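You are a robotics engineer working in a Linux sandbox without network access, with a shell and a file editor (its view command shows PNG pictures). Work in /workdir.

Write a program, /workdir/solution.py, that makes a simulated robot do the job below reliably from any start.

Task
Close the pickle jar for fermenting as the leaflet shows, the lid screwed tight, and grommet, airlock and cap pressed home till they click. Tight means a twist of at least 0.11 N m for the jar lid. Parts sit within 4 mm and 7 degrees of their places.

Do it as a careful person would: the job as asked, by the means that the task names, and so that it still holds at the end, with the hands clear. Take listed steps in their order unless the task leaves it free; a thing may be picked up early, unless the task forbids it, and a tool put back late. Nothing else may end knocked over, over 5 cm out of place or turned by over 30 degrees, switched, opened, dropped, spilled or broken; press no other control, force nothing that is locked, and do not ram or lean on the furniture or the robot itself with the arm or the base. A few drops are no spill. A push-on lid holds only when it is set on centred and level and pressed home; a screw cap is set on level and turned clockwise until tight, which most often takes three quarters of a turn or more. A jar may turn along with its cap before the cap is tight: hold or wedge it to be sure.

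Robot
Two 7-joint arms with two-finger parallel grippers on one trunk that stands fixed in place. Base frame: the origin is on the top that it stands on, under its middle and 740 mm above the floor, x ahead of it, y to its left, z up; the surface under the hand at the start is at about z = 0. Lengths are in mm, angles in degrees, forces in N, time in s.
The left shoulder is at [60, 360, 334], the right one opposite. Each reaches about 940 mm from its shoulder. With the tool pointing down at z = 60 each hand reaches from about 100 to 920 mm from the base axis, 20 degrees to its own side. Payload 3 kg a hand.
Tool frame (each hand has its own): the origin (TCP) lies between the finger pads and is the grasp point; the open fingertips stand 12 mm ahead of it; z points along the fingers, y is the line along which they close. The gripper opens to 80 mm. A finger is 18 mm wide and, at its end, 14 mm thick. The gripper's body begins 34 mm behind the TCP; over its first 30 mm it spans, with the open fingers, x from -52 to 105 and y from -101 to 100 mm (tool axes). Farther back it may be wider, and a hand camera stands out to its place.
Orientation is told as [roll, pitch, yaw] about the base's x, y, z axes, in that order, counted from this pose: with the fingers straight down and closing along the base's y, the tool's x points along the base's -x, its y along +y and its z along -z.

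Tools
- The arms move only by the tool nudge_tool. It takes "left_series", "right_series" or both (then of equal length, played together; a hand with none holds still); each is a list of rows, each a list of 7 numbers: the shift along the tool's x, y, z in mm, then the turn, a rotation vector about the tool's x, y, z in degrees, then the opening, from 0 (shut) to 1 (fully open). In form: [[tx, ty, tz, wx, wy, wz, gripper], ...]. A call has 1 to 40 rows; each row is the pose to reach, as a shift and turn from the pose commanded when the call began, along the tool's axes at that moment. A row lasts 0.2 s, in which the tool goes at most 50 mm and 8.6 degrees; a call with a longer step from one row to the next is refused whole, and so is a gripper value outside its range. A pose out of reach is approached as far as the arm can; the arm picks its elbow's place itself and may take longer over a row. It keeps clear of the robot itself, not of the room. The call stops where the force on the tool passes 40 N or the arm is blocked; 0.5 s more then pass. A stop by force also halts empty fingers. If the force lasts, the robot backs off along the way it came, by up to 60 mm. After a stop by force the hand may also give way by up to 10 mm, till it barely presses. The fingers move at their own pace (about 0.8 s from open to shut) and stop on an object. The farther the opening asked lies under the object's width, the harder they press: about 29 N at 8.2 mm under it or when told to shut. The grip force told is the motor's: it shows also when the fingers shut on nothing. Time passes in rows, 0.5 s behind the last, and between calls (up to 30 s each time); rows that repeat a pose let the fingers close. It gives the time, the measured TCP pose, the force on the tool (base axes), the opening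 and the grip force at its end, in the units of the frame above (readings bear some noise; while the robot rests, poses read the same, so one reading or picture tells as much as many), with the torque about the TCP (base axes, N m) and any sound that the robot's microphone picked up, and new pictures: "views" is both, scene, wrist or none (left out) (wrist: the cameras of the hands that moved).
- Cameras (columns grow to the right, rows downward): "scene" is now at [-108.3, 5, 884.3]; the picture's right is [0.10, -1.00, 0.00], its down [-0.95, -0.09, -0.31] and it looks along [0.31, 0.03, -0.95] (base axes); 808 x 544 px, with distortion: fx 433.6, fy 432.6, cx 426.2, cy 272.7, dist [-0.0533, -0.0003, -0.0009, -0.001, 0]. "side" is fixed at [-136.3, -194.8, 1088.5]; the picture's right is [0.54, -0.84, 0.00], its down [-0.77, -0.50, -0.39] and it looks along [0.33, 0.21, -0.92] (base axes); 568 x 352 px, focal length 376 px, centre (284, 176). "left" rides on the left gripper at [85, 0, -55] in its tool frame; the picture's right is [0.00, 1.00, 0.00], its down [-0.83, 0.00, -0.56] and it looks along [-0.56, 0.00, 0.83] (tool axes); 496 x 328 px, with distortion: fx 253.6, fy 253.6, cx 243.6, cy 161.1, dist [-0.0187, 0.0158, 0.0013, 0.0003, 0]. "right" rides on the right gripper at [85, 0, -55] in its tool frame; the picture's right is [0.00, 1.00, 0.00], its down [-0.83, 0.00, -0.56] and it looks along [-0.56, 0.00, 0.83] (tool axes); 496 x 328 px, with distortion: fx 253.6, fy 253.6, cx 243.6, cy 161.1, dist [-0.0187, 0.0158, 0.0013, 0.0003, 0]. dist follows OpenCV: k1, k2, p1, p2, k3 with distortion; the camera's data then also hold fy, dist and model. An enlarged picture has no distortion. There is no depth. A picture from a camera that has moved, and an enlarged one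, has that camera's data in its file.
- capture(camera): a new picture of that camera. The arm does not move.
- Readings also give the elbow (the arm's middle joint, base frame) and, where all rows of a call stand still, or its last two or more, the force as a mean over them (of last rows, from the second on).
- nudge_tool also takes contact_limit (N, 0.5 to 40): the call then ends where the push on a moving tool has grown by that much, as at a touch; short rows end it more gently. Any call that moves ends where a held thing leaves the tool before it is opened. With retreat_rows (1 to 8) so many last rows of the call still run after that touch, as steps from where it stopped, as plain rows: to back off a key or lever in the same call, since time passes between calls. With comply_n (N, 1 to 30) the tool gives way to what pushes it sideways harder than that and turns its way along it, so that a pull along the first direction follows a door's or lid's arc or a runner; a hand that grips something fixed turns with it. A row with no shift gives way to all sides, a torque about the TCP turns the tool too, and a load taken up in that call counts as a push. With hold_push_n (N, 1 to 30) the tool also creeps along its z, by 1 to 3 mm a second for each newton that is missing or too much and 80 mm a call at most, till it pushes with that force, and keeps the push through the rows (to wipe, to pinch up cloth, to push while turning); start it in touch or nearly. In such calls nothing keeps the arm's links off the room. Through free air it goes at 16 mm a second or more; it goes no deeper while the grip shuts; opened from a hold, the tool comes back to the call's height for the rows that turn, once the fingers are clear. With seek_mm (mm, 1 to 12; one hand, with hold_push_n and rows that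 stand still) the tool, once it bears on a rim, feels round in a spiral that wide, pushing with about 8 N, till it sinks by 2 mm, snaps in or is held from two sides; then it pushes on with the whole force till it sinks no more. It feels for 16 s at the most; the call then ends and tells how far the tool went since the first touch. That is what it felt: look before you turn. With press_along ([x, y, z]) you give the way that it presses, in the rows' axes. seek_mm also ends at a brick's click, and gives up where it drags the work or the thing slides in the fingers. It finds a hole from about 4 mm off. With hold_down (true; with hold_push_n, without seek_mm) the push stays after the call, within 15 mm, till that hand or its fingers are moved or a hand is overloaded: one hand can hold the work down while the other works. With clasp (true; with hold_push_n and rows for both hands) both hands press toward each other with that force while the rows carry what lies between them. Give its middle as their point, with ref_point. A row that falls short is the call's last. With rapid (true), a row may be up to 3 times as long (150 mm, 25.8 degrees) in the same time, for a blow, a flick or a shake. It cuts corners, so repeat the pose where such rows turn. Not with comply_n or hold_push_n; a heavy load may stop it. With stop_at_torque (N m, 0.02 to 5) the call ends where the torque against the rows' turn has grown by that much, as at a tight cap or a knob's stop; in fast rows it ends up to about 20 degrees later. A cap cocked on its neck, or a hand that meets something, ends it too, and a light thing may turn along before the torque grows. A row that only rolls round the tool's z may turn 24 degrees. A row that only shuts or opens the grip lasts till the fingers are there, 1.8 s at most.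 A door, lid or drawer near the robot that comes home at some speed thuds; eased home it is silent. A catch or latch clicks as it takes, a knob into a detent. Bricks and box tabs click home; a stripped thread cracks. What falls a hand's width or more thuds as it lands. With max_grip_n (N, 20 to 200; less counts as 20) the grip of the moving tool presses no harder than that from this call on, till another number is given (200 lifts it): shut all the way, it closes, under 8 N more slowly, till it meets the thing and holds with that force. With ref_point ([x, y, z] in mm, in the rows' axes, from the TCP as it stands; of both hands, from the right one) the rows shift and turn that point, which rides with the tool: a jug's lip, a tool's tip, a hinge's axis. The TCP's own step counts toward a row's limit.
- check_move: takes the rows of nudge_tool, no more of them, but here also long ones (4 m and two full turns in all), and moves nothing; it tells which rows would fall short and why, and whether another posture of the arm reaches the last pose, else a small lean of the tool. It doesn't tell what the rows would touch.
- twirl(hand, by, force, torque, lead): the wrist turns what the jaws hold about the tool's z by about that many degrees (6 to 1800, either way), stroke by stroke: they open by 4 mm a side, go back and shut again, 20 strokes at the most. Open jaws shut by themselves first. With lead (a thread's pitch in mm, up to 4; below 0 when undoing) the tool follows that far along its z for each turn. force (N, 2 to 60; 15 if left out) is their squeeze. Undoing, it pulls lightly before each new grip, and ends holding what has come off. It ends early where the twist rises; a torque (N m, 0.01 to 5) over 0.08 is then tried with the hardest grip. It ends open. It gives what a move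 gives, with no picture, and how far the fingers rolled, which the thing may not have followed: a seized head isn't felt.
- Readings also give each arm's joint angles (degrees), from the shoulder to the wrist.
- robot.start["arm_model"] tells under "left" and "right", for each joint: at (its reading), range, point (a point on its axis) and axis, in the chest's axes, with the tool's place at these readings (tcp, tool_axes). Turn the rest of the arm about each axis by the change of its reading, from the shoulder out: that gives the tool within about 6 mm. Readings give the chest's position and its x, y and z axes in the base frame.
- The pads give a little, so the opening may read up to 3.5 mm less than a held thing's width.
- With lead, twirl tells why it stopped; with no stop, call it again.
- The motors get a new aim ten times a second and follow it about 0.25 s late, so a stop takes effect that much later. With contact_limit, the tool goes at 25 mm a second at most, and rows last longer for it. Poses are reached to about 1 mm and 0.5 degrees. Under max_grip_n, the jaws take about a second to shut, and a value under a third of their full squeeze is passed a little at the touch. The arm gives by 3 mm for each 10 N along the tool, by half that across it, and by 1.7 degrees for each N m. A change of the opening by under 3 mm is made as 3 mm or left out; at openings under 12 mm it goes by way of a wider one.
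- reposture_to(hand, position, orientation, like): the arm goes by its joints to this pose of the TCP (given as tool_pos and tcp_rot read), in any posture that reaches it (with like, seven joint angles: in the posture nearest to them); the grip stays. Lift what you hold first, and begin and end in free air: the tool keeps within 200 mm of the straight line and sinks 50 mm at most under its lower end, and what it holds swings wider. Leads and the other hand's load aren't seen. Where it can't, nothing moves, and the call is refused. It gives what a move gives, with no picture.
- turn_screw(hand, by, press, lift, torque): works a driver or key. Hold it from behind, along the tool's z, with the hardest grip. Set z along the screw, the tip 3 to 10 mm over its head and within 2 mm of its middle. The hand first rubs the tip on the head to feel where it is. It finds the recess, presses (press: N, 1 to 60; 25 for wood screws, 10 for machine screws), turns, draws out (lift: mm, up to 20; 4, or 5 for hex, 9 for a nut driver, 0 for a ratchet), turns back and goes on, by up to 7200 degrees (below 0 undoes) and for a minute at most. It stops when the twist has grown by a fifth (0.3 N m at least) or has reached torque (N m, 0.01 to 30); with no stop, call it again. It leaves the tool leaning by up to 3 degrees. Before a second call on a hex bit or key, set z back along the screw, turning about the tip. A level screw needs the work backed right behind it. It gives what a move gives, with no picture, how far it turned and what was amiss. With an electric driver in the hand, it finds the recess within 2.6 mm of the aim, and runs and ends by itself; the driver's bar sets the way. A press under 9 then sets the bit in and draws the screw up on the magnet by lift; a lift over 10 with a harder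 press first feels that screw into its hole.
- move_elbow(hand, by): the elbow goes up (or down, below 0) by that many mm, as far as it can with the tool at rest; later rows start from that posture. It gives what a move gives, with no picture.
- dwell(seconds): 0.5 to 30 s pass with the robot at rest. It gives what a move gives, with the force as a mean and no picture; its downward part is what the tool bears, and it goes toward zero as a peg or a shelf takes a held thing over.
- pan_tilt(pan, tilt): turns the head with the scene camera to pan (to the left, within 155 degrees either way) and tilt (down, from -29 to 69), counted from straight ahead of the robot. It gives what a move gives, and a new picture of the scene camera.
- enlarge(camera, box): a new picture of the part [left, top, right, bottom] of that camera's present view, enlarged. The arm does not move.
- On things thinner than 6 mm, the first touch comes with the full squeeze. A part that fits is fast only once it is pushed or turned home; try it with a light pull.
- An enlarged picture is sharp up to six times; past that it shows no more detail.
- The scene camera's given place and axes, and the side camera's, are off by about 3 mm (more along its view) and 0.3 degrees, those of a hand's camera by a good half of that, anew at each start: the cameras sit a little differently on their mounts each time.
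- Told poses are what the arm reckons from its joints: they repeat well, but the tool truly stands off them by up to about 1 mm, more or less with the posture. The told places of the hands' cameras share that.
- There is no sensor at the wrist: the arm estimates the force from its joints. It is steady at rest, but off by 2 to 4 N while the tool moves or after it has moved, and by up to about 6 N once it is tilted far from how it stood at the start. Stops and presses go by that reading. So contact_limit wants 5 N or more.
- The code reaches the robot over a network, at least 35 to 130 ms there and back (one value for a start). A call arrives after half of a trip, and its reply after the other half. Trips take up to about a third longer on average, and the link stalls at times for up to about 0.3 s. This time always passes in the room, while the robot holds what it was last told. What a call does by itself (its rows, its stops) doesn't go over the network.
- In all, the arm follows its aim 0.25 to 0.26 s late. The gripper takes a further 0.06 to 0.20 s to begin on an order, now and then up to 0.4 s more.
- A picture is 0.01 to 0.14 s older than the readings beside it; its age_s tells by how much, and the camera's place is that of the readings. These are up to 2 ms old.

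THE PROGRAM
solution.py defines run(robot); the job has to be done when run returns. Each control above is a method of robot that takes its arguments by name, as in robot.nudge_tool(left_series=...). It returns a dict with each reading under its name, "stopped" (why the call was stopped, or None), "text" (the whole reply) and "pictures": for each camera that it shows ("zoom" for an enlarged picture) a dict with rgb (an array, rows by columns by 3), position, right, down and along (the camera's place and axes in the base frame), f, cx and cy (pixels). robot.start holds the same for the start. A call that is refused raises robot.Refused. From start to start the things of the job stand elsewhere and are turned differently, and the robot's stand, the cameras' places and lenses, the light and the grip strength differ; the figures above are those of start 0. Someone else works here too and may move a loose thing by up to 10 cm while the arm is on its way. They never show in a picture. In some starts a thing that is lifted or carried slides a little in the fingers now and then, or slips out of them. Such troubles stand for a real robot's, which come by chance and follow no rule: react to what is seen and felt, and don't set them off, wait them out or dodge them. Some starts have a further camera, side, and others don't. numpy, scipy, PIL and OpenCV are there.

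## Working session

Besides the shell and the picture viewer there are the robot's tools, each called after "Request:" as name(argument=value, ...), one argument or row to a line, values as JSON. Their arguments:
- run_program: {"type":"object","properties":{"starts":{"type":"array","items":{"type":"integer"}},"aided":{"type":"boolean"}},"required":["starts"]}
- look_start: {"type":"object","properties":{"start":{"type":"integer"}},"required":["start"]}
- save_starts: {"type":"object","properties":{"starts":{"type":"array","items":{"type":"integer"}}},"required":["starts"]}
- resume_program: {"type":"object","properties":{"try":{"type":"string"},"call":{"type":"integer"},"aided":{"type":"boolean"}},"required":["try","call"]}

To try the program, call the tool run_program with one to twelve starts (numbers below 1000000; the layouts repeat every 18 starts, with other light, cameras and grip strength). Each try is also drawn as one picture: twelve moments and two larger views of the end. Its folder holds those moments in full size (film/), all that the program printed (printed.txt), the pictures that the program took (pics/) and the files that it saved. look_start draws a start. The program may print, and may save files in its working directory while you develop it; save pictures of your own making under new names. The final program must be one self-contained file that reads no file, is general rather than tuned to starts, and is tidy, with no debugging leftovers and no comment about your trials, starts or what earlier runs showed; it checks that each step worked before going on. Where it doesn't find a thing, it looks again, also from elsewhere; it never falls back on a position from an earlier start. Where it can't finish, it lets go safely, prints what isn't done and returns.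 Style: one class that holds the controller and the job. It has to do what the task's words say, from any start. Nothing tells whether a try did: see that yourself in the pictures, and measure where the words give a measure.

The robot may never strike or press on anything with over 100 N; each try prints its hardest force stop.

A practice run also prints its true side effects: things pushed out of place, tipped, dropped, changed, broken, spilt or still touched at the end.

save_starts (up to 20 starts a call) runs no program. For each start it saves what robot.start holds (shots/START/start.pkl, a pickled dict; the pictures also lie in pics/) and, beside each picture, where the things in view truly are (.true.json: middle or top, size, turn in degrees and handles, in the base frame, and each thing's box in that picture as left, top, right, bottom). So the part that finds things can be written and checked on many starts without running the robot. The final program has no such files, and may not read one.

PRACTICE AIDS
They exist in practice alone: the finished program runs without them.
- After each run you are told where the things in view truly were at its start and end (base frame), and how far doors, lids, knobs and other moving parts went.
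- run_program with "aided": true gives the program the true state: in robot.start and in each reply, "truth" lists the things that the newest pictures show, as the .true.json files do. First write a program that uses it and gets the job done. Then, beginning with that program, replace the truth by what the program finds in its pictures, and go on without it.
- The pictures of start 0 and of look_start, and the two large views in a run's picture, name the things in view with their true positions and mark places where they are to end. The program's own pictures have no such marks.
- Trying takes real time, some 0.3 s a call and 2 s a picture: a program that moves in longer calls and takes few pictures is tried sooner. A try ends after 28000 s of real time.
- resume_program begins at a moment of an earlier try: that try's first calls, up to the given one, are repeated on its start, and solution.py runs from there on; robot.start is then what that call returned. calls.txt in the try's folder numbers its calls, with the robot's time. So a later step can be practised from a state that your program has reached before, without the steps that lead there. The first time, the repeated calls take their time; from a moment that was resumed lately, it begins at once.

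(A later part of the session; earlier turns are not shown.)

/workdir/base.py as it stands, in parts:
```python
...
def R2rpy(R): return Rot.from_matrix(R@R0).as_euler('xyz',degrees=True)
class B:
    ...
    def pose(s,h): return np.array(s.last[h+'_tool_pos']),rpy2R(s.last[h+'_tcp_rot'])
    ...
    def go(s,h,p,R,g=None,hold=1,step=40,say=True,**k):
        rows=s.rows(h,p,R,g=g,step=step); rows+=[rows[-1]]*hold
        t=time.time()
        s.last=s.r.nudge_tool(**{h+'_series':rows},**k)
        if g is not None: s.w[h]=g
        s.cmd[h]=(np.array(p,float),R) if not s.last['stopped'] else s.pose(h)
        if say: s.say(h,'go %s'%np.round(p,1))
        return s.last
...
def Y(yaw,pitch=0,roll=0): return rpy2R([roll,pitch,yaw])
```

View /workdir/v/a.png

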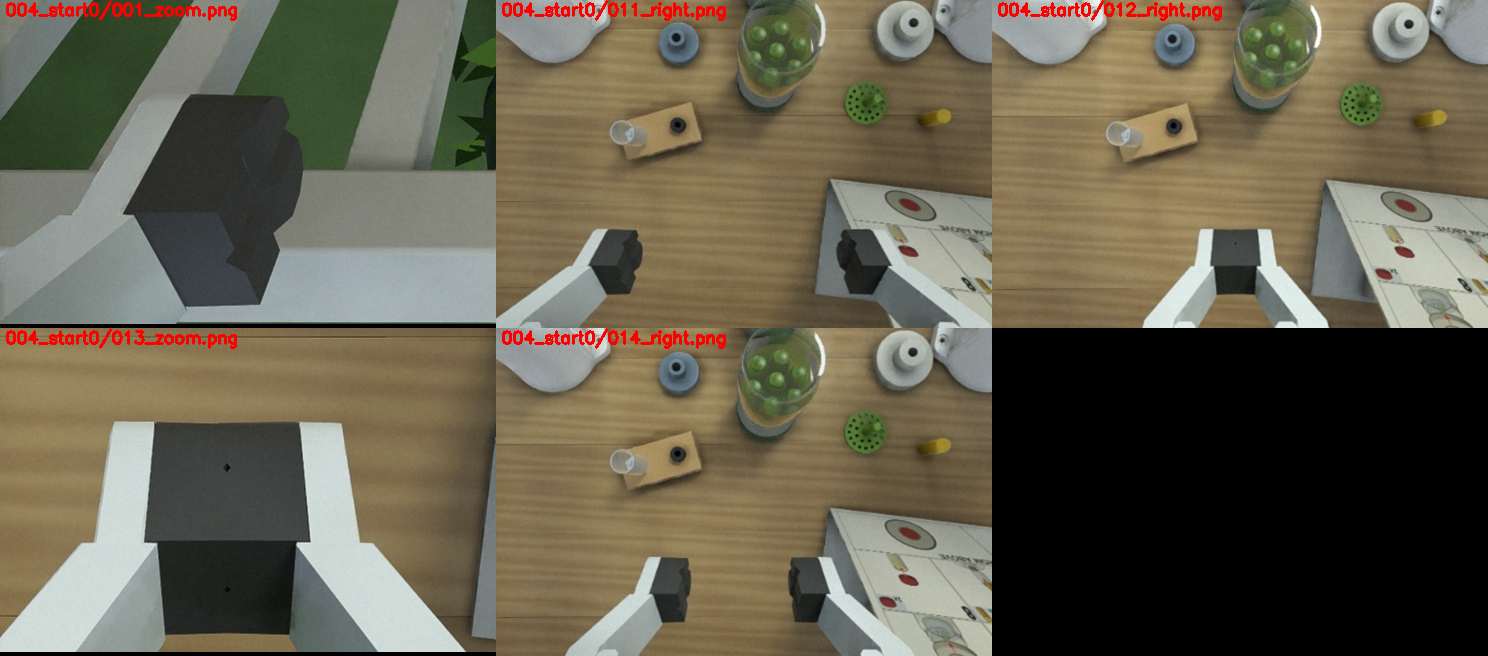

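```bash
cd /workdir; cat > kin.py <<'E'
import numpy as np, cv2
from scipy.spatial.transform import Rotation as Rot
DH=[(0,333.,0),(0,0,-90),(0,316.,90),(82.5,0,90),(-82.5,384.,-90),(0,0,90),(88.,0,90)]
def std(h,j):
    j=np.asarray(j,float); m=1 if h=='right' else -1
    return np.radians(j*[m,1,m,-1,m,-1,m]+[0,0,0,0,0,180,0])
def frames(h,j,z0=1.0):
    q=std(h,j); T=np.eye(4); T[:3,3]=[60,-360 if h=='right' else 360,z0]; out=[T]
    for (a,d,al),t in zip(DH,q):
        ca,sa=np.cos(np.radians(al)),np.sin(np.radians(al)); c,s=np.cos(t),np.sin(t)
        T=T@np.array([[c,-s,0,a],[s*ca,c*ca,-sa,-d*sa],[s*sa,c*sa,ca,d*ca],[0,0,0,1]]); out.append(T)
    out.append(T@np.array([[-1,0,0,0],[0,-1,0,0],[0,0,1,207.],[0,0,0,1]]))
    return np.array(out)
def jac(h,j):
    F=frames(h,j); m=1 if h=='right' else -1
    z=F[1:8,:3,2]*np.array([m,1,m,-1,m,-1,m])[:,None]
    return F[-1],np.vstack([np.cross(z,F[-1,:3,3]-F[1:8,:3,3]).T/1000,z.T])
def track(h,j,p,R,n=40):
    j=np.array(j,float); T=frames(h,j)[-1]; p0=T[:3,3]; Ra=T[:3,:3]; w=Rot.from_matrix(Ra.T@R).as_rotvec()
    for k in range(1,n+1):
        pk=p0+(np.array(p)-p0)*k/n; Rk=Ra@Rot.from_rotvec(w*k/n).as_matrix()
        for _ in range(2):
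            T,J=jac(h,j); e=np.r_[(pk-T[:3,3])/1000,Rot.from_matrix(Rk@T[:3,:3].T).as_rotvec()]
            j+=np.degrees(np.linalg.pinv(J)@e)
    return j
def project(pic,P):
    P=np.asarray(P,float)-pic['position']; z=P@np.array(pic['along']); x=P@np.array(pic['right'])/z; y=P@np.array(pic['down'])/z
    if 'dist' in pic:
        k1,k2,p1,p2,k3=pic['dist']; r2=x*x+y*y; g=1+k1*r2+k2*r2*r2+k3*r2**3
        x,y=x*g+2*p1*x*y+p2*(r2+2*x*x),y*g+p1*(r2+2*y*y)+2*p2*x*y
    return np.stack([pic['f']*x+pic['cx'],pic.get('fy',pic['f'])*y+pic['cy']],-1),z
# capsules: frame, a, b, r
CAPS=[(0,(0,0,30),(0,0,110),72),(0,(-85,0,55),(0,0,70),65),(0,(-120,-60,10),(-120,60,10),35),(0,(-120,-60,10),(20,-40,10),35),(0,(-120,60,10),(20,40,10),35),
 (1,(0,0,-190),(0,0,-130),58),(1,(0,0,-130),(0,-65,-10),56),(1,(0,-75,0),(0,0,0),58),
 (2,(0,0,0),(0,0,75),58),(2,(0,-10,65),(0,-130,0),56),(2,(0,-130,0),(0,-190,0),57),
 (3,(0,0,-120),(0,0,-70),57),(3,(0,0,-70),(82,55,0),54),(3,(82,0,0),(82,60,0),54),
 (4,(0,0,0),(0,0,60),54),(4,(0,0,55),(-82,70,0),54),(4,(-82,70,0),(-82,120,0),57),
 (5,(0,0,-260),(0,0,-215),57),(5,(0,20,-210),(0,75,-140),38),(5,(0,75,-140),(0,95,-30),34),(5,(0,20,0),(0,82,0),50),
 (6,(0,0,-10),(0,0,15),48),(6,(0,0,10),(88,0,0),46),(6,(88,40,0),(88,-25,0),47),
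 (7,(0,0,55),(0,0,85),45),
 (8,(0,-75,-85),(0,75,-85),30),(8,(0,-80,-58),(0,80,-58),24),(8,(88,0,-58),(88,0,-62),24),(8,(30,0,-105),(88,0,-70),14)]
def caps(h,j):
    F=frames(h,j); return [(F[k,:3,:3]@a+F[k,:3,3],F[k,:3,:3]@b+F[k,:3,3],r) for k,a,b,r in CAPS]
def draw(im,pic,cs,col=(0,0,255)):
    for a,b,r in cs:
        uv,z=project({k:v for k,v in pic.items()},np.array([a,b]))
        if z.min()<150 or abs(uv).max()>1500: continue
        t=np.linspace(0,6.283,24)[:,None]; c=np.c_[np.cos(t),np.sin(t)]
        pts=np.vstack([uv[i]+c*r*pic['f']/z[i] for i in (0,1)])
        cv2.polylines(im,[cv2.convexHull(pts.astype(np.int32))],True,col,1)
E
python3 - <<'E'
from kin import *; from base import *
import pickle
for i in (0,5,8):
    s=pickle.load(open(f'shots/{i}/start.pkl','rb'))
    for h in('left','right'):
        T=frames(h,s[h+'_joint angles'])[-1]; print(np.round(T[:3,3]-s[h+'_tool_pos'],1),np.round(R2rpy(T[:3,:3]),1))
j=track('right',[-0.2,-28.2,1.1,148.4,0.5,59.8,0.5],[330,-150,330],Y(0)); print(j.round(1),[15.2, -39.9, 21.0, 153.6, 14.5, 65.2, 25.3])
j=track('right',[15.2, -39.9, 21.0, 153.6, 14.5, 65.2, 25.3],[330,-50,330],Y(0,34)); print(j.round(1),[16.2, -7.8, 21.9, 126.3, 22.6, 89.7, 31.1])
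ims=[]
for i in (6,9,11,13):
    s=pickle.load(open(f'shots/{i}/start.pkl','rb')); p=s['pictures']['scene']; im=p['rgb'][...,::-1].copy()
    for h in('left','right'): draw(im,p,caps(h,s[h+'_joint angles']))
    draw(im,p,[((0,0,0),(0,0,40),50),((0,0,100),(-150,0,900),20),((35,0,95),(-90,0,95),30)],(0,255,255))
    ims.append(im)
cv2.imwrite('v/a.png',np.vstack([np.hstack(ims[:2]),np.hstack(ims[2:])]))
E
```

```text
[0.1 0.  0.7] [-0.  -0.1 -0.1]
[ 0.1 -0.1  0.1] [-0.1  0.   0. ]
[-0.2 -0.4  0.2] [-0.  -0.1  0. ]
[-0.  -0.1 -0.1] [-0.  0.  0.]
[-0.1 -0.1 -0.4] [-0.1  0.1 -0. ]
[ 0.4 -0.5  0. ] [ 0.   0.  -0.1]
[ 15.1 -39.9  21.  153.6  14.7  65.2  25.2] [15.2, -39.9, 21.0, 153.6, 14.5, 65.2, 25.3]
[ 15.9  -7.9  22.1 126.3  22.6  89.6  31.1] [16.2, -7.8, 21.9, 126.3, 22.6, 89.7, 31.1]
```

View /workdir/v/a.png

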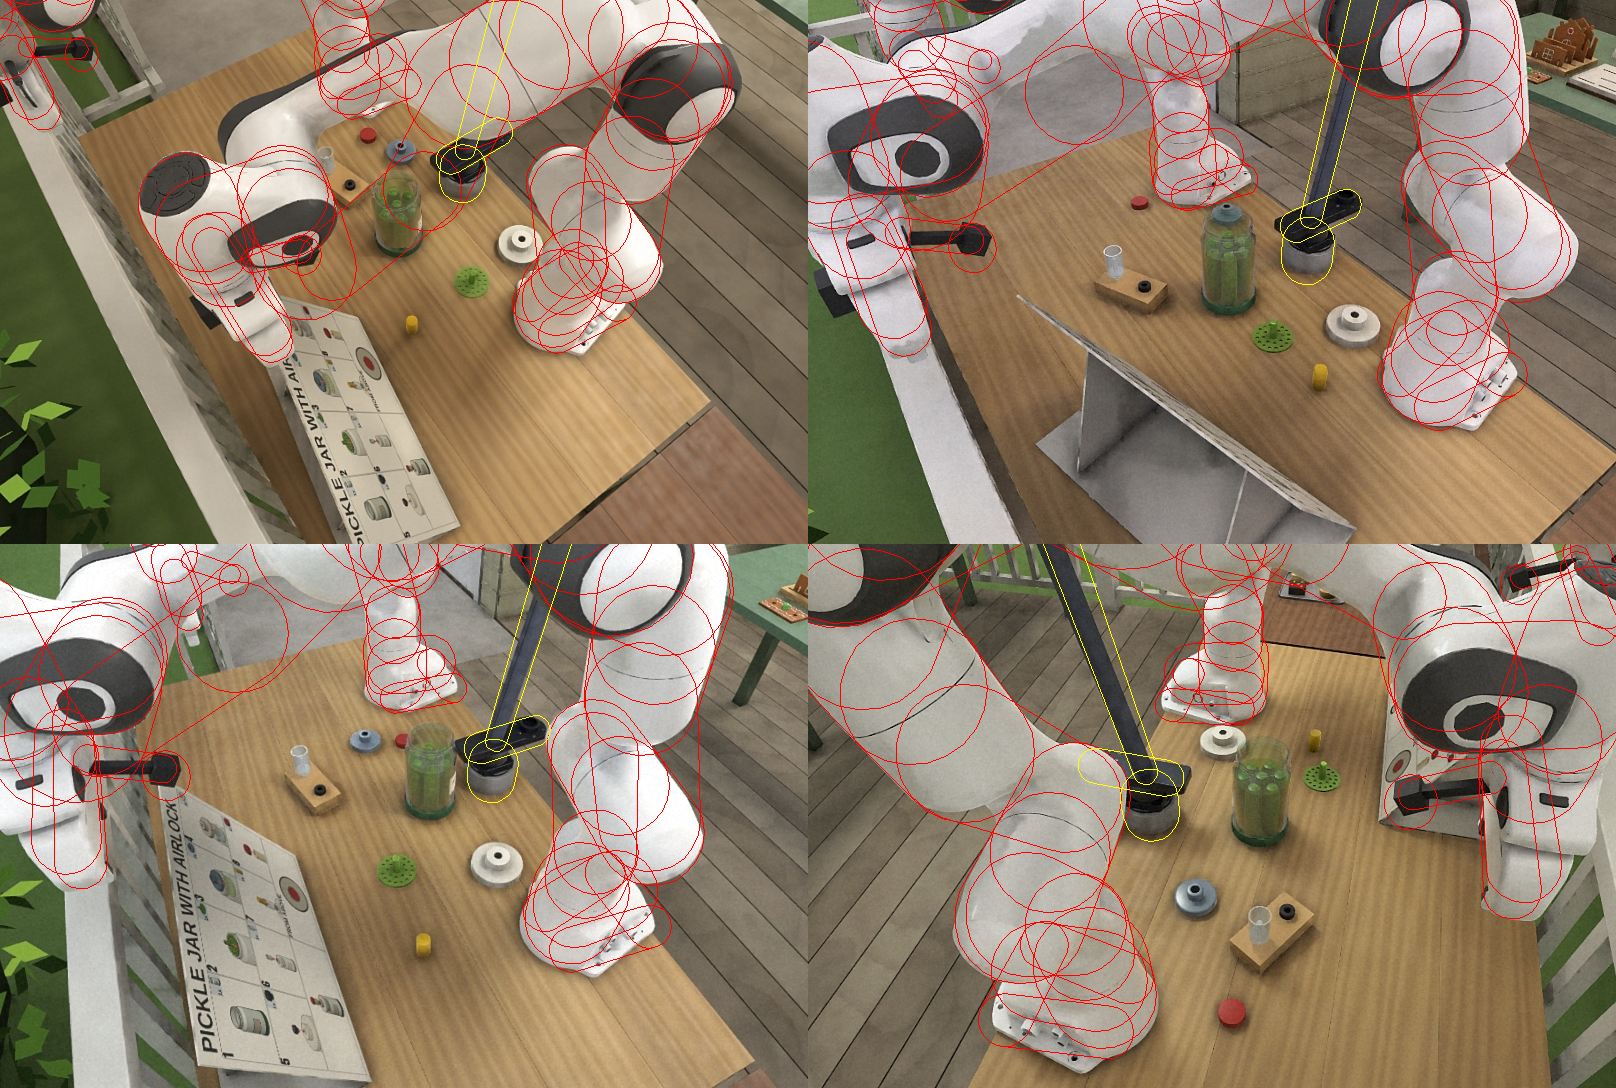

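```bash
cd /workdir; python3 - <<'E'
s=open('kin.py').read()
s=s.replace("""    F=frames(h,j); return [(F[k,:3,:3]@a+F[k,:3,3],F[k,:3,:3]@b+F[k,:3,3],r) for k,a,b,r in CAPS]""","""    F=frames('right',j); m=np.array([1,1 if h=='right' else -1,1]); return [((F[k,:3,:3]@a+F[k,:3,3])*m,(F[k,:3,:3]@b+F[k,:3,3])*m,r) for k,a,b,r in CAPS]""")
open('kin.py','w').write(s)
from kin import *; from base import *
import pickle
ims=[]
for i,c in ((7,'scene'),(10,'scene'),(12,'scene'),(5,'scene')):
    s=pickle.load(open(f'shots/{i}/start.pkl','rb')); p=s['pictures'][c]; im=p['rgb'][...,::-1].copy()
    for h in('left','right'): draw(im,p,caps(h,s[h+'_joint angles']))
    draw(im,p,[((0,0,0),(0,0,40),50),((0,0,100),(-50,0,450),20),((-50,0,450),(-100,0,800),20),((35,0,95),(-90,0,95),30)],(0,255,255))
    ims.append(im)
cv2.imwrite('v/a.png',np.vstack([np.hstack(ims[:2]),np.hstack(ims[2:])]))
E
```

```text
(no output)
```

View /workdir/v/a.png

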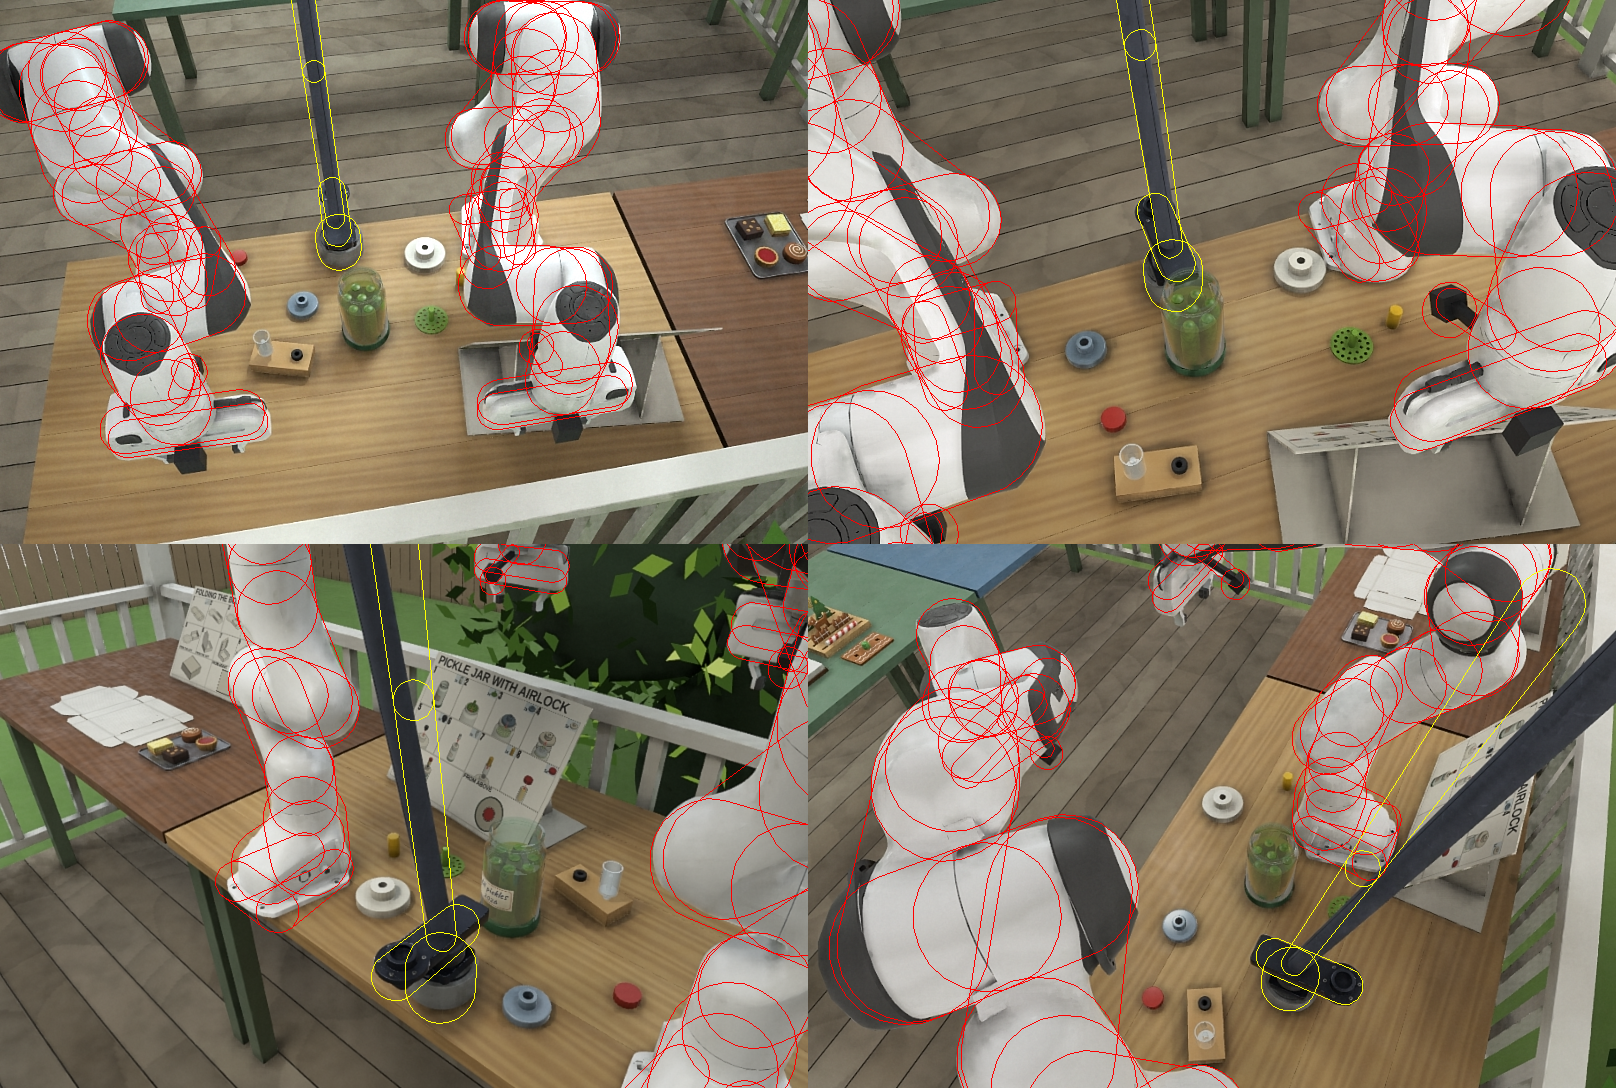

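```bash
cd /workdir
cat > e.py <<'E'
def look(b,h,target,dist,yaw,elev):
    """camera of hand h looks at target from dist, heading yaw, elev degrees downward"""
    R=Y(yaw,elev-56); al=R@np.array([-0.562,0,0.827]); p=np.array(target)-al*dist-R@np.array([85,0,-55.])
    return p,R
def zoom(b,h,P,rad,tag):
    pic=b.r.capture(camera=h)['pictures'][h] if h not in b.last['pictures'] else b.last['pictures'][h]
    uv,z=project(pic,np.array([P])); u,v=uv[0]; r=max(28,rad*pic['f']/z[0])
    r=b.r.enlarge(camera=h,box=[int(max(0,u-1.5*r)),int(max(0,v-r)),int(min(496,u+1.5*r)),int(min(328,v+r))])
    pickle.dump((r['pictures']['zoom'],{k:v for k,v in b.last.items() if k!='pictures'}),open(tag+'.pkl','wb'))
def run(robot):
    b=B(robot)
    P=dict(press=(382,39,32,0.4,45),lid=(515,97,26,0.9,50),bell=(452,-109,33,0.6,35),weight=(401,432,24,0.6,42),grommet=(264,328,41,0.6,22),airlock=(242,386,78,0.7,55),cap=(342,568,14,0.8,25))
    b.go('left',[450,500,400],Y(0))
    b.go('right',[450,0,400],Y(0))
    S=np.array([480,-60,330.])
    for n,(x,y,z,g,rad) in P.items():
        yaw=0 if y<200 else 60
        if y>200: 
            b.go('left',[300,720,450],Y(60),say=False)
        b.go('right',[x,y,330],Y(yaw),g=g,say=False); b.go('right',[x,y,z+40],Y(yaw),say=False); b.go('right',[x,y,z],Y(yaw),contact_limit=8,views='wrist')
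        b.go('right',[x,y,z],Y(yaw),g=0,hold=6,max_grip_n=20,views='wrist')
        b.go('right',[x,y,330],Y(yaw),say=False); b.go('right',S,Y(0),views='wrist')
        c=S-[0,0,{'airlock':28,'press':12,'bell':10,'lid':10,'weight':9,'grommet':12,'cap':7}[n]]
        for el in (0,-25):
            b.go('left',*look(b,'left',c,230,-70,el),views='wrist')
            zoom(b,'left',c,rad,'%s_%d'%(n,el))
        b.go('left',[400,400,450],Y(0),say=False)
        if y>200: b.go('left',[300,720,450],Y(60),say=False)
        b.go('right',[x,y,330],Y(yaw),say=False); b.go('right',[x,y,z+25],Y(yaw),say=False); b.go('right',[x,y,z],Y(yaw),contact_limit=8)
        b.go('right',*b.cmd['right'],g=g,hold=3,say=False); b.go('right',[x,y,330],Y(yaw),say=False)
        if n=='bell':
            b.go('right',[450,-200,400],Y(0),say=False)
            for el,zz,rad in((0,150,45),(50,150,55),(85,150,55),(25,85,100)):
                b.go('left',[400,400,450],Y(-30),say=False)
                b.go('left',*look(b,'left',[404,225,zz],230 if el!=25 else 300,-50,el),views='wrist'); zoom(b,'left',[404,225,zz],rad,'jar_%d'%el)
            b.go('left',[400,400,450],Y(0),say=False)
E
cat base.py kin.py e.py > solution.py
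```

```text
(no output)
```

Request:
run_program(
  starts=[8],
)

```text
start 8: the program ran to its end; ended at 274 s after 136 calls; force stops 10, the hardest at 56 N; side effects: pickles airlock is still touched; picture: runs/005_start8/film.png
truly, at the start (base frame, mm): pickle jar middle [404.0, 225.0, 85.0], turned 100.0 degrees; pickle press middle [382.0, 39.0, 20.0], turned 88.0 degrees; stoneware weight middle [401.0, 432.0, 15.0], turned 60.0 degrees; airlock bell middle [452.0, -109.0, 22.0], turned 61.0 degrees; jar lid middle [515.0, 97.0, 17.0], turned 85.0 degrees; rubber grommet middle [264.0, 328.0, 29.0], turned 111.0 degrees; airlock middle [242.0, 386.0, 49.0], turned 111.0 degrees; dust cap middle [342.0, 568.0, 7.0], turned 58.0 degrees; parts block middle [252.0, 358.0, 14.0], turned 111.0 degrees
truly, at the end (base frame, mm): pickle jar middle [394.0, 239.0, 85.0], turned 70.0 degrees; pickle press middle [410.0, 6.0, 20.0], turned 105.0 degrees; stoneware weight middle [401.0, 432.0, 15.0], turned 60.0 degrees; airlock bell middle [452.0, -109.0, 22.0], turned 61.0 degrees; jar lid middle [516.0, 97.0, 17.0], turned 85.0 degrees; rubber grommet middle [272.0, 341.0, 29.0], turned 90.0 degrees; airlock middle [256.0, 402.0, 49.0], turned 91.0 degrees; dust cap middle [342.0, 568.0, 7.0], turned 58.0 degrees; parts block middle [264.0, 372.0, 14.0], turned 105.0 degrees; leaflet middle [158.0, -11.0, 133.0], turned 91.0 degrees
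]
go [342 568  14] right t 244.8 [255.2, 400.0, 56.3] [-0.1, 0.2, 59.5] F [-1.5, -0.5, -0.9] M [0.12, -0.07, 0.1] w 64.0 0.0 q [52.0, 79.0, 53.0, 49.7, -56.0, 71.2, 32.7] STOP stopped in row 2 (right hand): the force on the tool changed by as much as was asked; the commanded pose now lies on the row's line, as far along as the tool got
     ['right hand out of reach, approached as far as the arm can: row 1 (row 1: the arm would meet the other arm; short by 19.0 mm and 0.0 degrees)', "right joints allow a turn about the tool's z of: [20.0, -20.0]", 'stops so far: 10, the hardest at 56 N', "stopped in row 2 (right hand): the force on the tool changed by as much as was asked; the commanded pose now lies on the row's line, as far along as the tool got"]
go [342 568  14] right t 246.2 [255.3, 400.1, 56.5] [-0.1, 0.2, 59.5] F [-1.4, -0.5, -0.8] M [0.12, -0.07, 0.1] w 43.9 0.1 q [52.0, 79.0, 53.0, 49.7, -56.0, 71.1, 32.7]  
     ['right hand out of reach, approached as far as the arm can: row 1 (row 1: the arm would meet the other arm; short by 39.0 mm and 0.0 degrees)', "right joints allow a turn about the tool's z of: [20.0, -20.0]", 'stops so far: 10, the hardest at 56 N']
go [480. -60. 330.] right t 251.2 [386.9, -229.5, 57.9] [0.0, -0.1, -0.4] F [0.1, 1.2, 0.6] M [-0.16, 0.2, 0.04] w 32.0 17.8 q [-47.8, 20.5, 55.5, 158.2, -60.5, 19.3, 65.3]  
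     ["right joints allow a turn about the tool's z of: [150.0, -280.0]", 'stops so far: 10, the hardest at 56 N']
go [433.2  68.6 361.9] left t 256.2 [511.1, 84.9, 381.1] [-6.4, -46.8, -59.0] F [2.0, -0.1, -0.9] M [-0.18, 0.32, -0.24] w 79.9 0.1 q [-57.5, -57.8, 63.8, 138.4, 97.7, 82.8, -89.1]  
     ["left joints allow a turn about the tool's z of: [120.0, -200.0]", 'stops so far: 10, the hardest at 56 N']
go [432.   72.  300.4] left t 258.0 [500.9, 95.4, 321.9] [-13.8, -71.6, -50.4] F [2.4, -0.8, -0.3] M [0.04, 0.29, -0.38] w 79.9 0.0 q [-54.9, -49.2, 71.1, 152.8, 128.1, 82.1, -112.3]  
     ["left joints allow a turn about the tool's z of: [60.0, -240.0]", 'stops so far: 10, the hardest at 56 N']
go [342 568  14] right t 271.5 [256.5, 402.9, 55.6] [0.0, -0.3, 59.1] F [0.3, -0.2, 0.3] M [0.25, -0.03, 0.07] w 32.0 18.0 q [50.9, 81.9, 58.8, 48.4, -62.4, 72.9, 33.7]  
     ['right hand out of reach, approached as far as the arm can: row 1 (row 1: the arm would meet the other arm; short by 38.0 mm and 0.0 degrees)', "right joints allow a turn about the tool's z of: [0.0, -30.0]", 'stops so far: 11, the hardest at 56 N']
```

```bash
cd /workdir; ls runs/005_start8 runs/005_start8/*.pkl 2>/dev/null | head -40; grep -v "joints allow a turn about the tool's z of: [^,]*, [^,]*\"\]$" runs/005_start8/printed.txt | sed -e 's/ M \[[^]]*\]//' -e 's/ q \[[^]]*\]//' -e 's/"[a-z]* joints allow[^"]*"//' | cut -c1-230 | head -60
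```

```text
runs/005_start8/airlock_-25.pkl
runs/005_start8/airlock_0.pkl
runs/005_start8/bell_-25.pkl
runs/005_start8/bell_0.pkl
runs/005_start8/cap_-25.pkl
runs/005_start8/cap_0.pkl
runs/005_start8/grommet_-25.pkl
runs/005_start8/grommet_0.pkl
runs/005_start8/jar_0.pkl
runs/005_start8/jar_25.pkl
runs/005_start8/jar_50.pkl
runs/005_start8/jar_85.pkl
runs/005_start8/lid_-25.pkl
runs/005_start8/lid_0.pkl
runs/005_start8/press_-25.pkl
runs/005_start8/press_0.pkl
runs/005_start8/weight_-25.pkl
runs/005_start8/weight_0.pkl

runs/005_start8:
airlock_-25.pkl
airlock_0.pkl
bell_-25.pkl
bell_0.pkl
calls.txt
cap_-25.pkl
cap_0.pkl
film
film.png
grommet_-25.pkl
grommet_0.pkl
jar_0.pkl
jar_25.pkl
jar_50.pkl
jar_85.pkl
lid_-25.pkl
lid_0.pkl
pics
press_-25.pkl
press_0.pkl
go [450 500 400] left t 1.6 [450.5, 500.1, 399.7] [-0.1, 0.1, 0.0] F [2.9, -0.7, 1.5] w 79.9 0.1  
go [450   0 400] right t 2.6 [449.9, -0.3, 399.8] [0.0, 0.0, 0.0] F [0.9, 0.4, 0.6] w 79.9 0.1  
go [382  39  32] right t 8.7 [382.2, 38.4, 32.2] [0.1, 0.1, -0.1] F [-0.4, -1.4, 1.8] w 32.0 0.1  
go [382  39  32] right t 12.0 [382.2, 38.4, 32.3] [0.1, 0.1, -0.1] F [-0.5, -1.4, 1.8] w 12.9 14.3  
go [480. -60. 330.] right t 16.0 [480.0, -60.7, 329.6] [-0.2, 0.0, 0.1] F [-0.6, -0.7, -0.8] w 12.9 19.5  
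go [433.2  68.6 356.9] left t 19.5 [432.7, 68.6, 356.7] [0.0, -55.9, -70.1] F [2.4, -0.3, -0.1] w 79.9 0.1  
go [432.   72.  295.4] left t 21.3 [432.2, 72.6, 296.0] [-0.7, -80.9, -69.1] F [4.5, -0.4, -0.6] w 79.9 0.1  
go [382  39  32] right t 31.1 [381.9, 39.3, 32.3] [-0.1, 0.0, 0.1] F [-0.1, -0.7, 2.2] w 12.9 18.3  
go [515  97  26] right t 41.5 [514.4, 97.4, 28.1] [0.0, 0.0, 0.1] F [1.0, -1.7, 2.3] w 71.9 0.3 STOP stopped in row 2 (right hand): the force on the tool changed by as much as was asked; the commanded pose now lies on the row's li
     [, "stopped in row 2 (right hand): the force on the tool changed by as much as was asked; the commanded pose now lies on the row's line, as far along as the tool got"]
go [515  97  26] right t 43.5 [515.5, 97.0, 28.3] [0.0, -0.1, 0.1] F [0.5, -3.0, 8.4] w 41.9 19.3  
go [480. -60. 330.] right t 47.8 [480.3, -60.3, 329.9] [0.0, -0.1, 0.1] F [0.4, 1.1, -1.3] w 41.9 18.9  
go [433.2  68.6 358.9] left t 51.3 [432.7, 68.5, 358.9] [0.2, -56.0, -70.2] F [3.2, 1.4, 0.2] w 79.9 0.0  
go [432.   72.  297.4] left t 53.1 [431.5, 71.9, 297.4] [-0.4, -81.0, -69.6] F [3.1, 0.0, -3.0] w 79.9 0.1  
go [515  97  26] right t 63.1 [515.4, 97.6, 28.2] [0.0, -0.1, 0.1] F [0.7, 1.1, 4.0] w 41.9 18.5  
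go [ 452 -109   33] right t 74.5 [451.7, -109.3, 33.1] [-0.1, 0.2, -0.1] F [0.2, -1.5, 2.5] w 48.2 0.1  
go [ 452 -109   33] right t 78.1 [451.7, -109.3, 33.1] [-0.1, 0.2, -0.1] F [0.4, -1.5, 2.6] w 22.1 18.3  
go [480. -60. 330.] right t 81.8 [480.1, -59.4, 329.8] [-0.1, 0.2, 0.0] F [0.0, -1.3, -0.8] w 22.1 18.6  
go [433.2  68.6 358.9] left t 85.2 [432.9, 68.2, 358.9] [-0.2, -55.9, -69.7] F [2.7, -0.9, -1.1] w 79.9 0.0  
go [432.   72.  297.4] left t 87.0 [431.5, 71.9, 298.0] [0.1, -81.0, -69.9] F [4.3, -0.5, -0.5] w 79.9 0.0  
go [ 452 -109   33] right t 96.3 [452.0, -109.2, 33.5] [-0.1, 0.2, 0.0] F [0.6, 0.5, 1.8] w 22.1 19.2  
go [316.  329.8 188.9] left t 108.0 [349.3, 356.2, 292.3] [-3.3, -34.2, -40.7] F [2.9, -0.4, 1.1] w 79.9 0.0 STOP stopped in row 7 (left hand): the arm was blocked (upper arm on something outside); the commanded pose is now the me
     ['left hand out of reach, approached as far as the arm can: row 6 (row 6: joint 2, 4 at its end (1 is at the shoulder); short by 12.0 mm and 2.0 degrees)', , 'the left upper arm leant on something, up to 31 N', 'stops so far:
go [366.6 269.5 279.8] left t 112.9 [366.9, 270.0, 280.1] [0.1, -5.8, -49.8] F [3.4, 1.0, 0.6] w 79.9 0.1  
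     [, 'stops so far: 1']
go [421.3 204.4 289.7] left t 117.3 [421.9, 204.8, 288.9] [0.2, 29.3, -49.6] F [0.6, -1.3, 1.1] w 79.9 0.0  
     [, 'stops so far: 1']
go [294.  356.1 207.5] left t 121.3 [326.7, 369.8, 282.6] [-1.1, -21.3, -43.2] F [-0.3, 0.1, 2.1] w 79.9 0.0  
     ["left hand out of reach, approached as far as the arm can: row 5 (row 5: the arm would meet the robot's body; short by 6.0 mm and 1.0 degrees)", , 'stops so far: 1']
go [401 432  24] right t 133.9 [417.4, 236.8, 182.4] [0.0, 0.2, 41.3] F [-0.6, -1.2, 1.5] w 47.9 0.0 STOP stopped in row 1 (right hand): the force on the tool changed by as much as was asked; the commanded pose now lies on the row
     [, 'stops so far: 2, the hardest at 40 N', "stopped in row 1 (right hand): the force on the tool changed by as much as was asked; the commanded pose now lies on the row's line, as far along as the tool got"]
go [401 432  24] right t 134.9 [423.0, 252.1, 183.5] [-1.8, 0.0, 42.6] F [-0.8, -0.8, 0.3] w 43.9 0.0 STOP stopped in row 2 (right hand): the force on the tool passed its limit at 56 N (the readings are from after the stop); the c
     [, 'stops so far: 3, the hardest at 56 N', 'stopped in row 2 (right hand): the force on the tool passed its limit at 56 N (the readings are from after the stop); the commanded pose is now the measured one']
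go [480. -60. 330.] right t 141.4 [424.4, -145.7, 268.2] [0.4, -0.7, -7.5] F [1.0, 0.8, 0.1] w 0.0 0.0  
     [, 'stops so far: 3, the hardest at 56 N']
go [433.2  68.6 359.9] left t 146.2 [514.1, 86.7, 379.6] [-6.4, -46.6, -58.8] F [1.5, 0.3, -0.4] w 79.9 0.1  
     [, 'stops so far: 3, the hardest at 56 N']
go [432.   72.  298.4] left t 148.1 [503.8, 96.3, 320.3] [-13.6, -71.4, -50.3] F [3.7, -0.1, -0.6] w 79.9 0.1  
     [, 'stops so far: 3, the hardest at 56 N']
go [401 432  24] right t 161.9 [411.8, 352.9, 12.2] [0.0, 0.1, 52.5] F [0.7, -0.6, 2.1] w 0.0 0.0 STOP stopped in row 1 (right hand): the force on the tool changed by as much as was asked; the commanded pose now lies on the row's 
     ['right hand out of reach, approached as far as the arm can: row 1 (row 1: the arm is stretched; short by 22.0 mm and 2.0 degrees)', , 'stops so far: 4, the hardest at 56 N', "stopped in row 1 (right hand): the force on the t
go [264 328  41] right t 172.3 [264.1, 328.3, 40.2] [-0.1, 0.1, 59.8] F [0.2, -1.5, 0.8] w 47.9 0.1  
     [, 'stops so far: 5, the hardest at 56 N']
go [264 328  41] right t 176.1 [264.3, 328.3, 40.4] [-0.1, 0.0, 59.8] F [0.3, -1.5, 0.3] w 15.8 17.7  
     [, 'stops so far: 5, the hardest at 56 N']
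go [480. -60. 330.] right t 181.4 [479.1, -60.1, 173.4] [-0.1, 0.1, 0.0] F [0.5, -0.6, 0.8] w 15.8 17.1  
     [, 'stops so far: 5, the hardest at 56 N']
go [433.2  68.6 356.9] left t 186.2 [511.2, 86.3, 376.4] [-6.3, -46.9, -59.3] F [1.7, 0.3, -0.7] w 79.9 0.0  
     [, 'stops so far: 5, the hardest at 56 N']
go [432.   72.  295.4] left t 188.0 [501.7, 96.6, 317.1] [-13.1, -71.4, -50.8] F [3.5, -0.6, -1.5] w 79.9 0.0  
     [, 'stops so far: 5, the hardest at 56 N']
go [264 328  41] right t 200.5 [264.1, 328.5, 40.3] [-0.1, 0.2, 60.2] F [0.7, 1.4, 0.3] w 15.2 17.3  
     [, 'stops so far: 6, the hardest at 56 N']
go [242 386  78] right t 210.9 [244.9, 377.9, 72.0] [0.0, 0.3, 60.0] F [0.2, -0.3, 0.4] w 56.1 0.0  
     ['right hand out of reach, approached as far as the arm can: row 2 (row 2: the arm would meet the other arm; short by 11.0 mm and 0.0 degrees)', , 'stops so far: 7, the hardest at 56 N']
go [242 386  78] right t 215.6 [244.8, 377.4, 72.4] [0.0, 0.2, 60.0] F [0.5, -0.1, 1.4] w 1.0 0.0  
     [, 'stops so far: 7, the hardest at 56 N']
go [480. -60. 330.] right t 217.8 [280.8, 308.9, 76.9] [-0.7, -0.2, 50.5] F [-3.8, -0.2, -1.3] w 1.0 0.1 STOP stopped in row 4 (right hand): the force on the tool passed its limit at 40 N (the readings are from after the stop); th
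     [, 'stops so far: 8, the hardest at 56 N', 'stopped in row 4 (right hand): the force on the tool passed its limit at 40 N (the readings are from after the stop); the commanded pose is now the measured one']
go [433.2  68.6 340.9] left t 222.6 [508.5, 86.4, 363.4] [-6.9, -47.1, -58.8] F [1.7, 0.0, -1.1] w 79.9 0.0  
```

```bash
cd /workdir
python3 - <<'E'
import pickle,cv2,numpy as np
ims=[]
for n in 'press_0 press_-25 lid_0 lid_-25 bell_0 bell_-25 jar_50 jar_85 jar_25'.split():
    p,l=pickle.load(open(f'runs/005_start8/{n}.pkl','rb')); im=np.zeros((330,496,3),np.uint8); r=p['rgb'][:330,:496,::-1]; im[:r.shape[0],:r.shape[1]]=r; cv2.putText(im,n,(5,15),0,.5,(0,0,255),1); ims.append(im)
cv2.imwrite('v/a.png',np.vstack([np.hstack(ims[i:i+3]) for i in (0,3,6)]))
E
```

```text
(no output)
```

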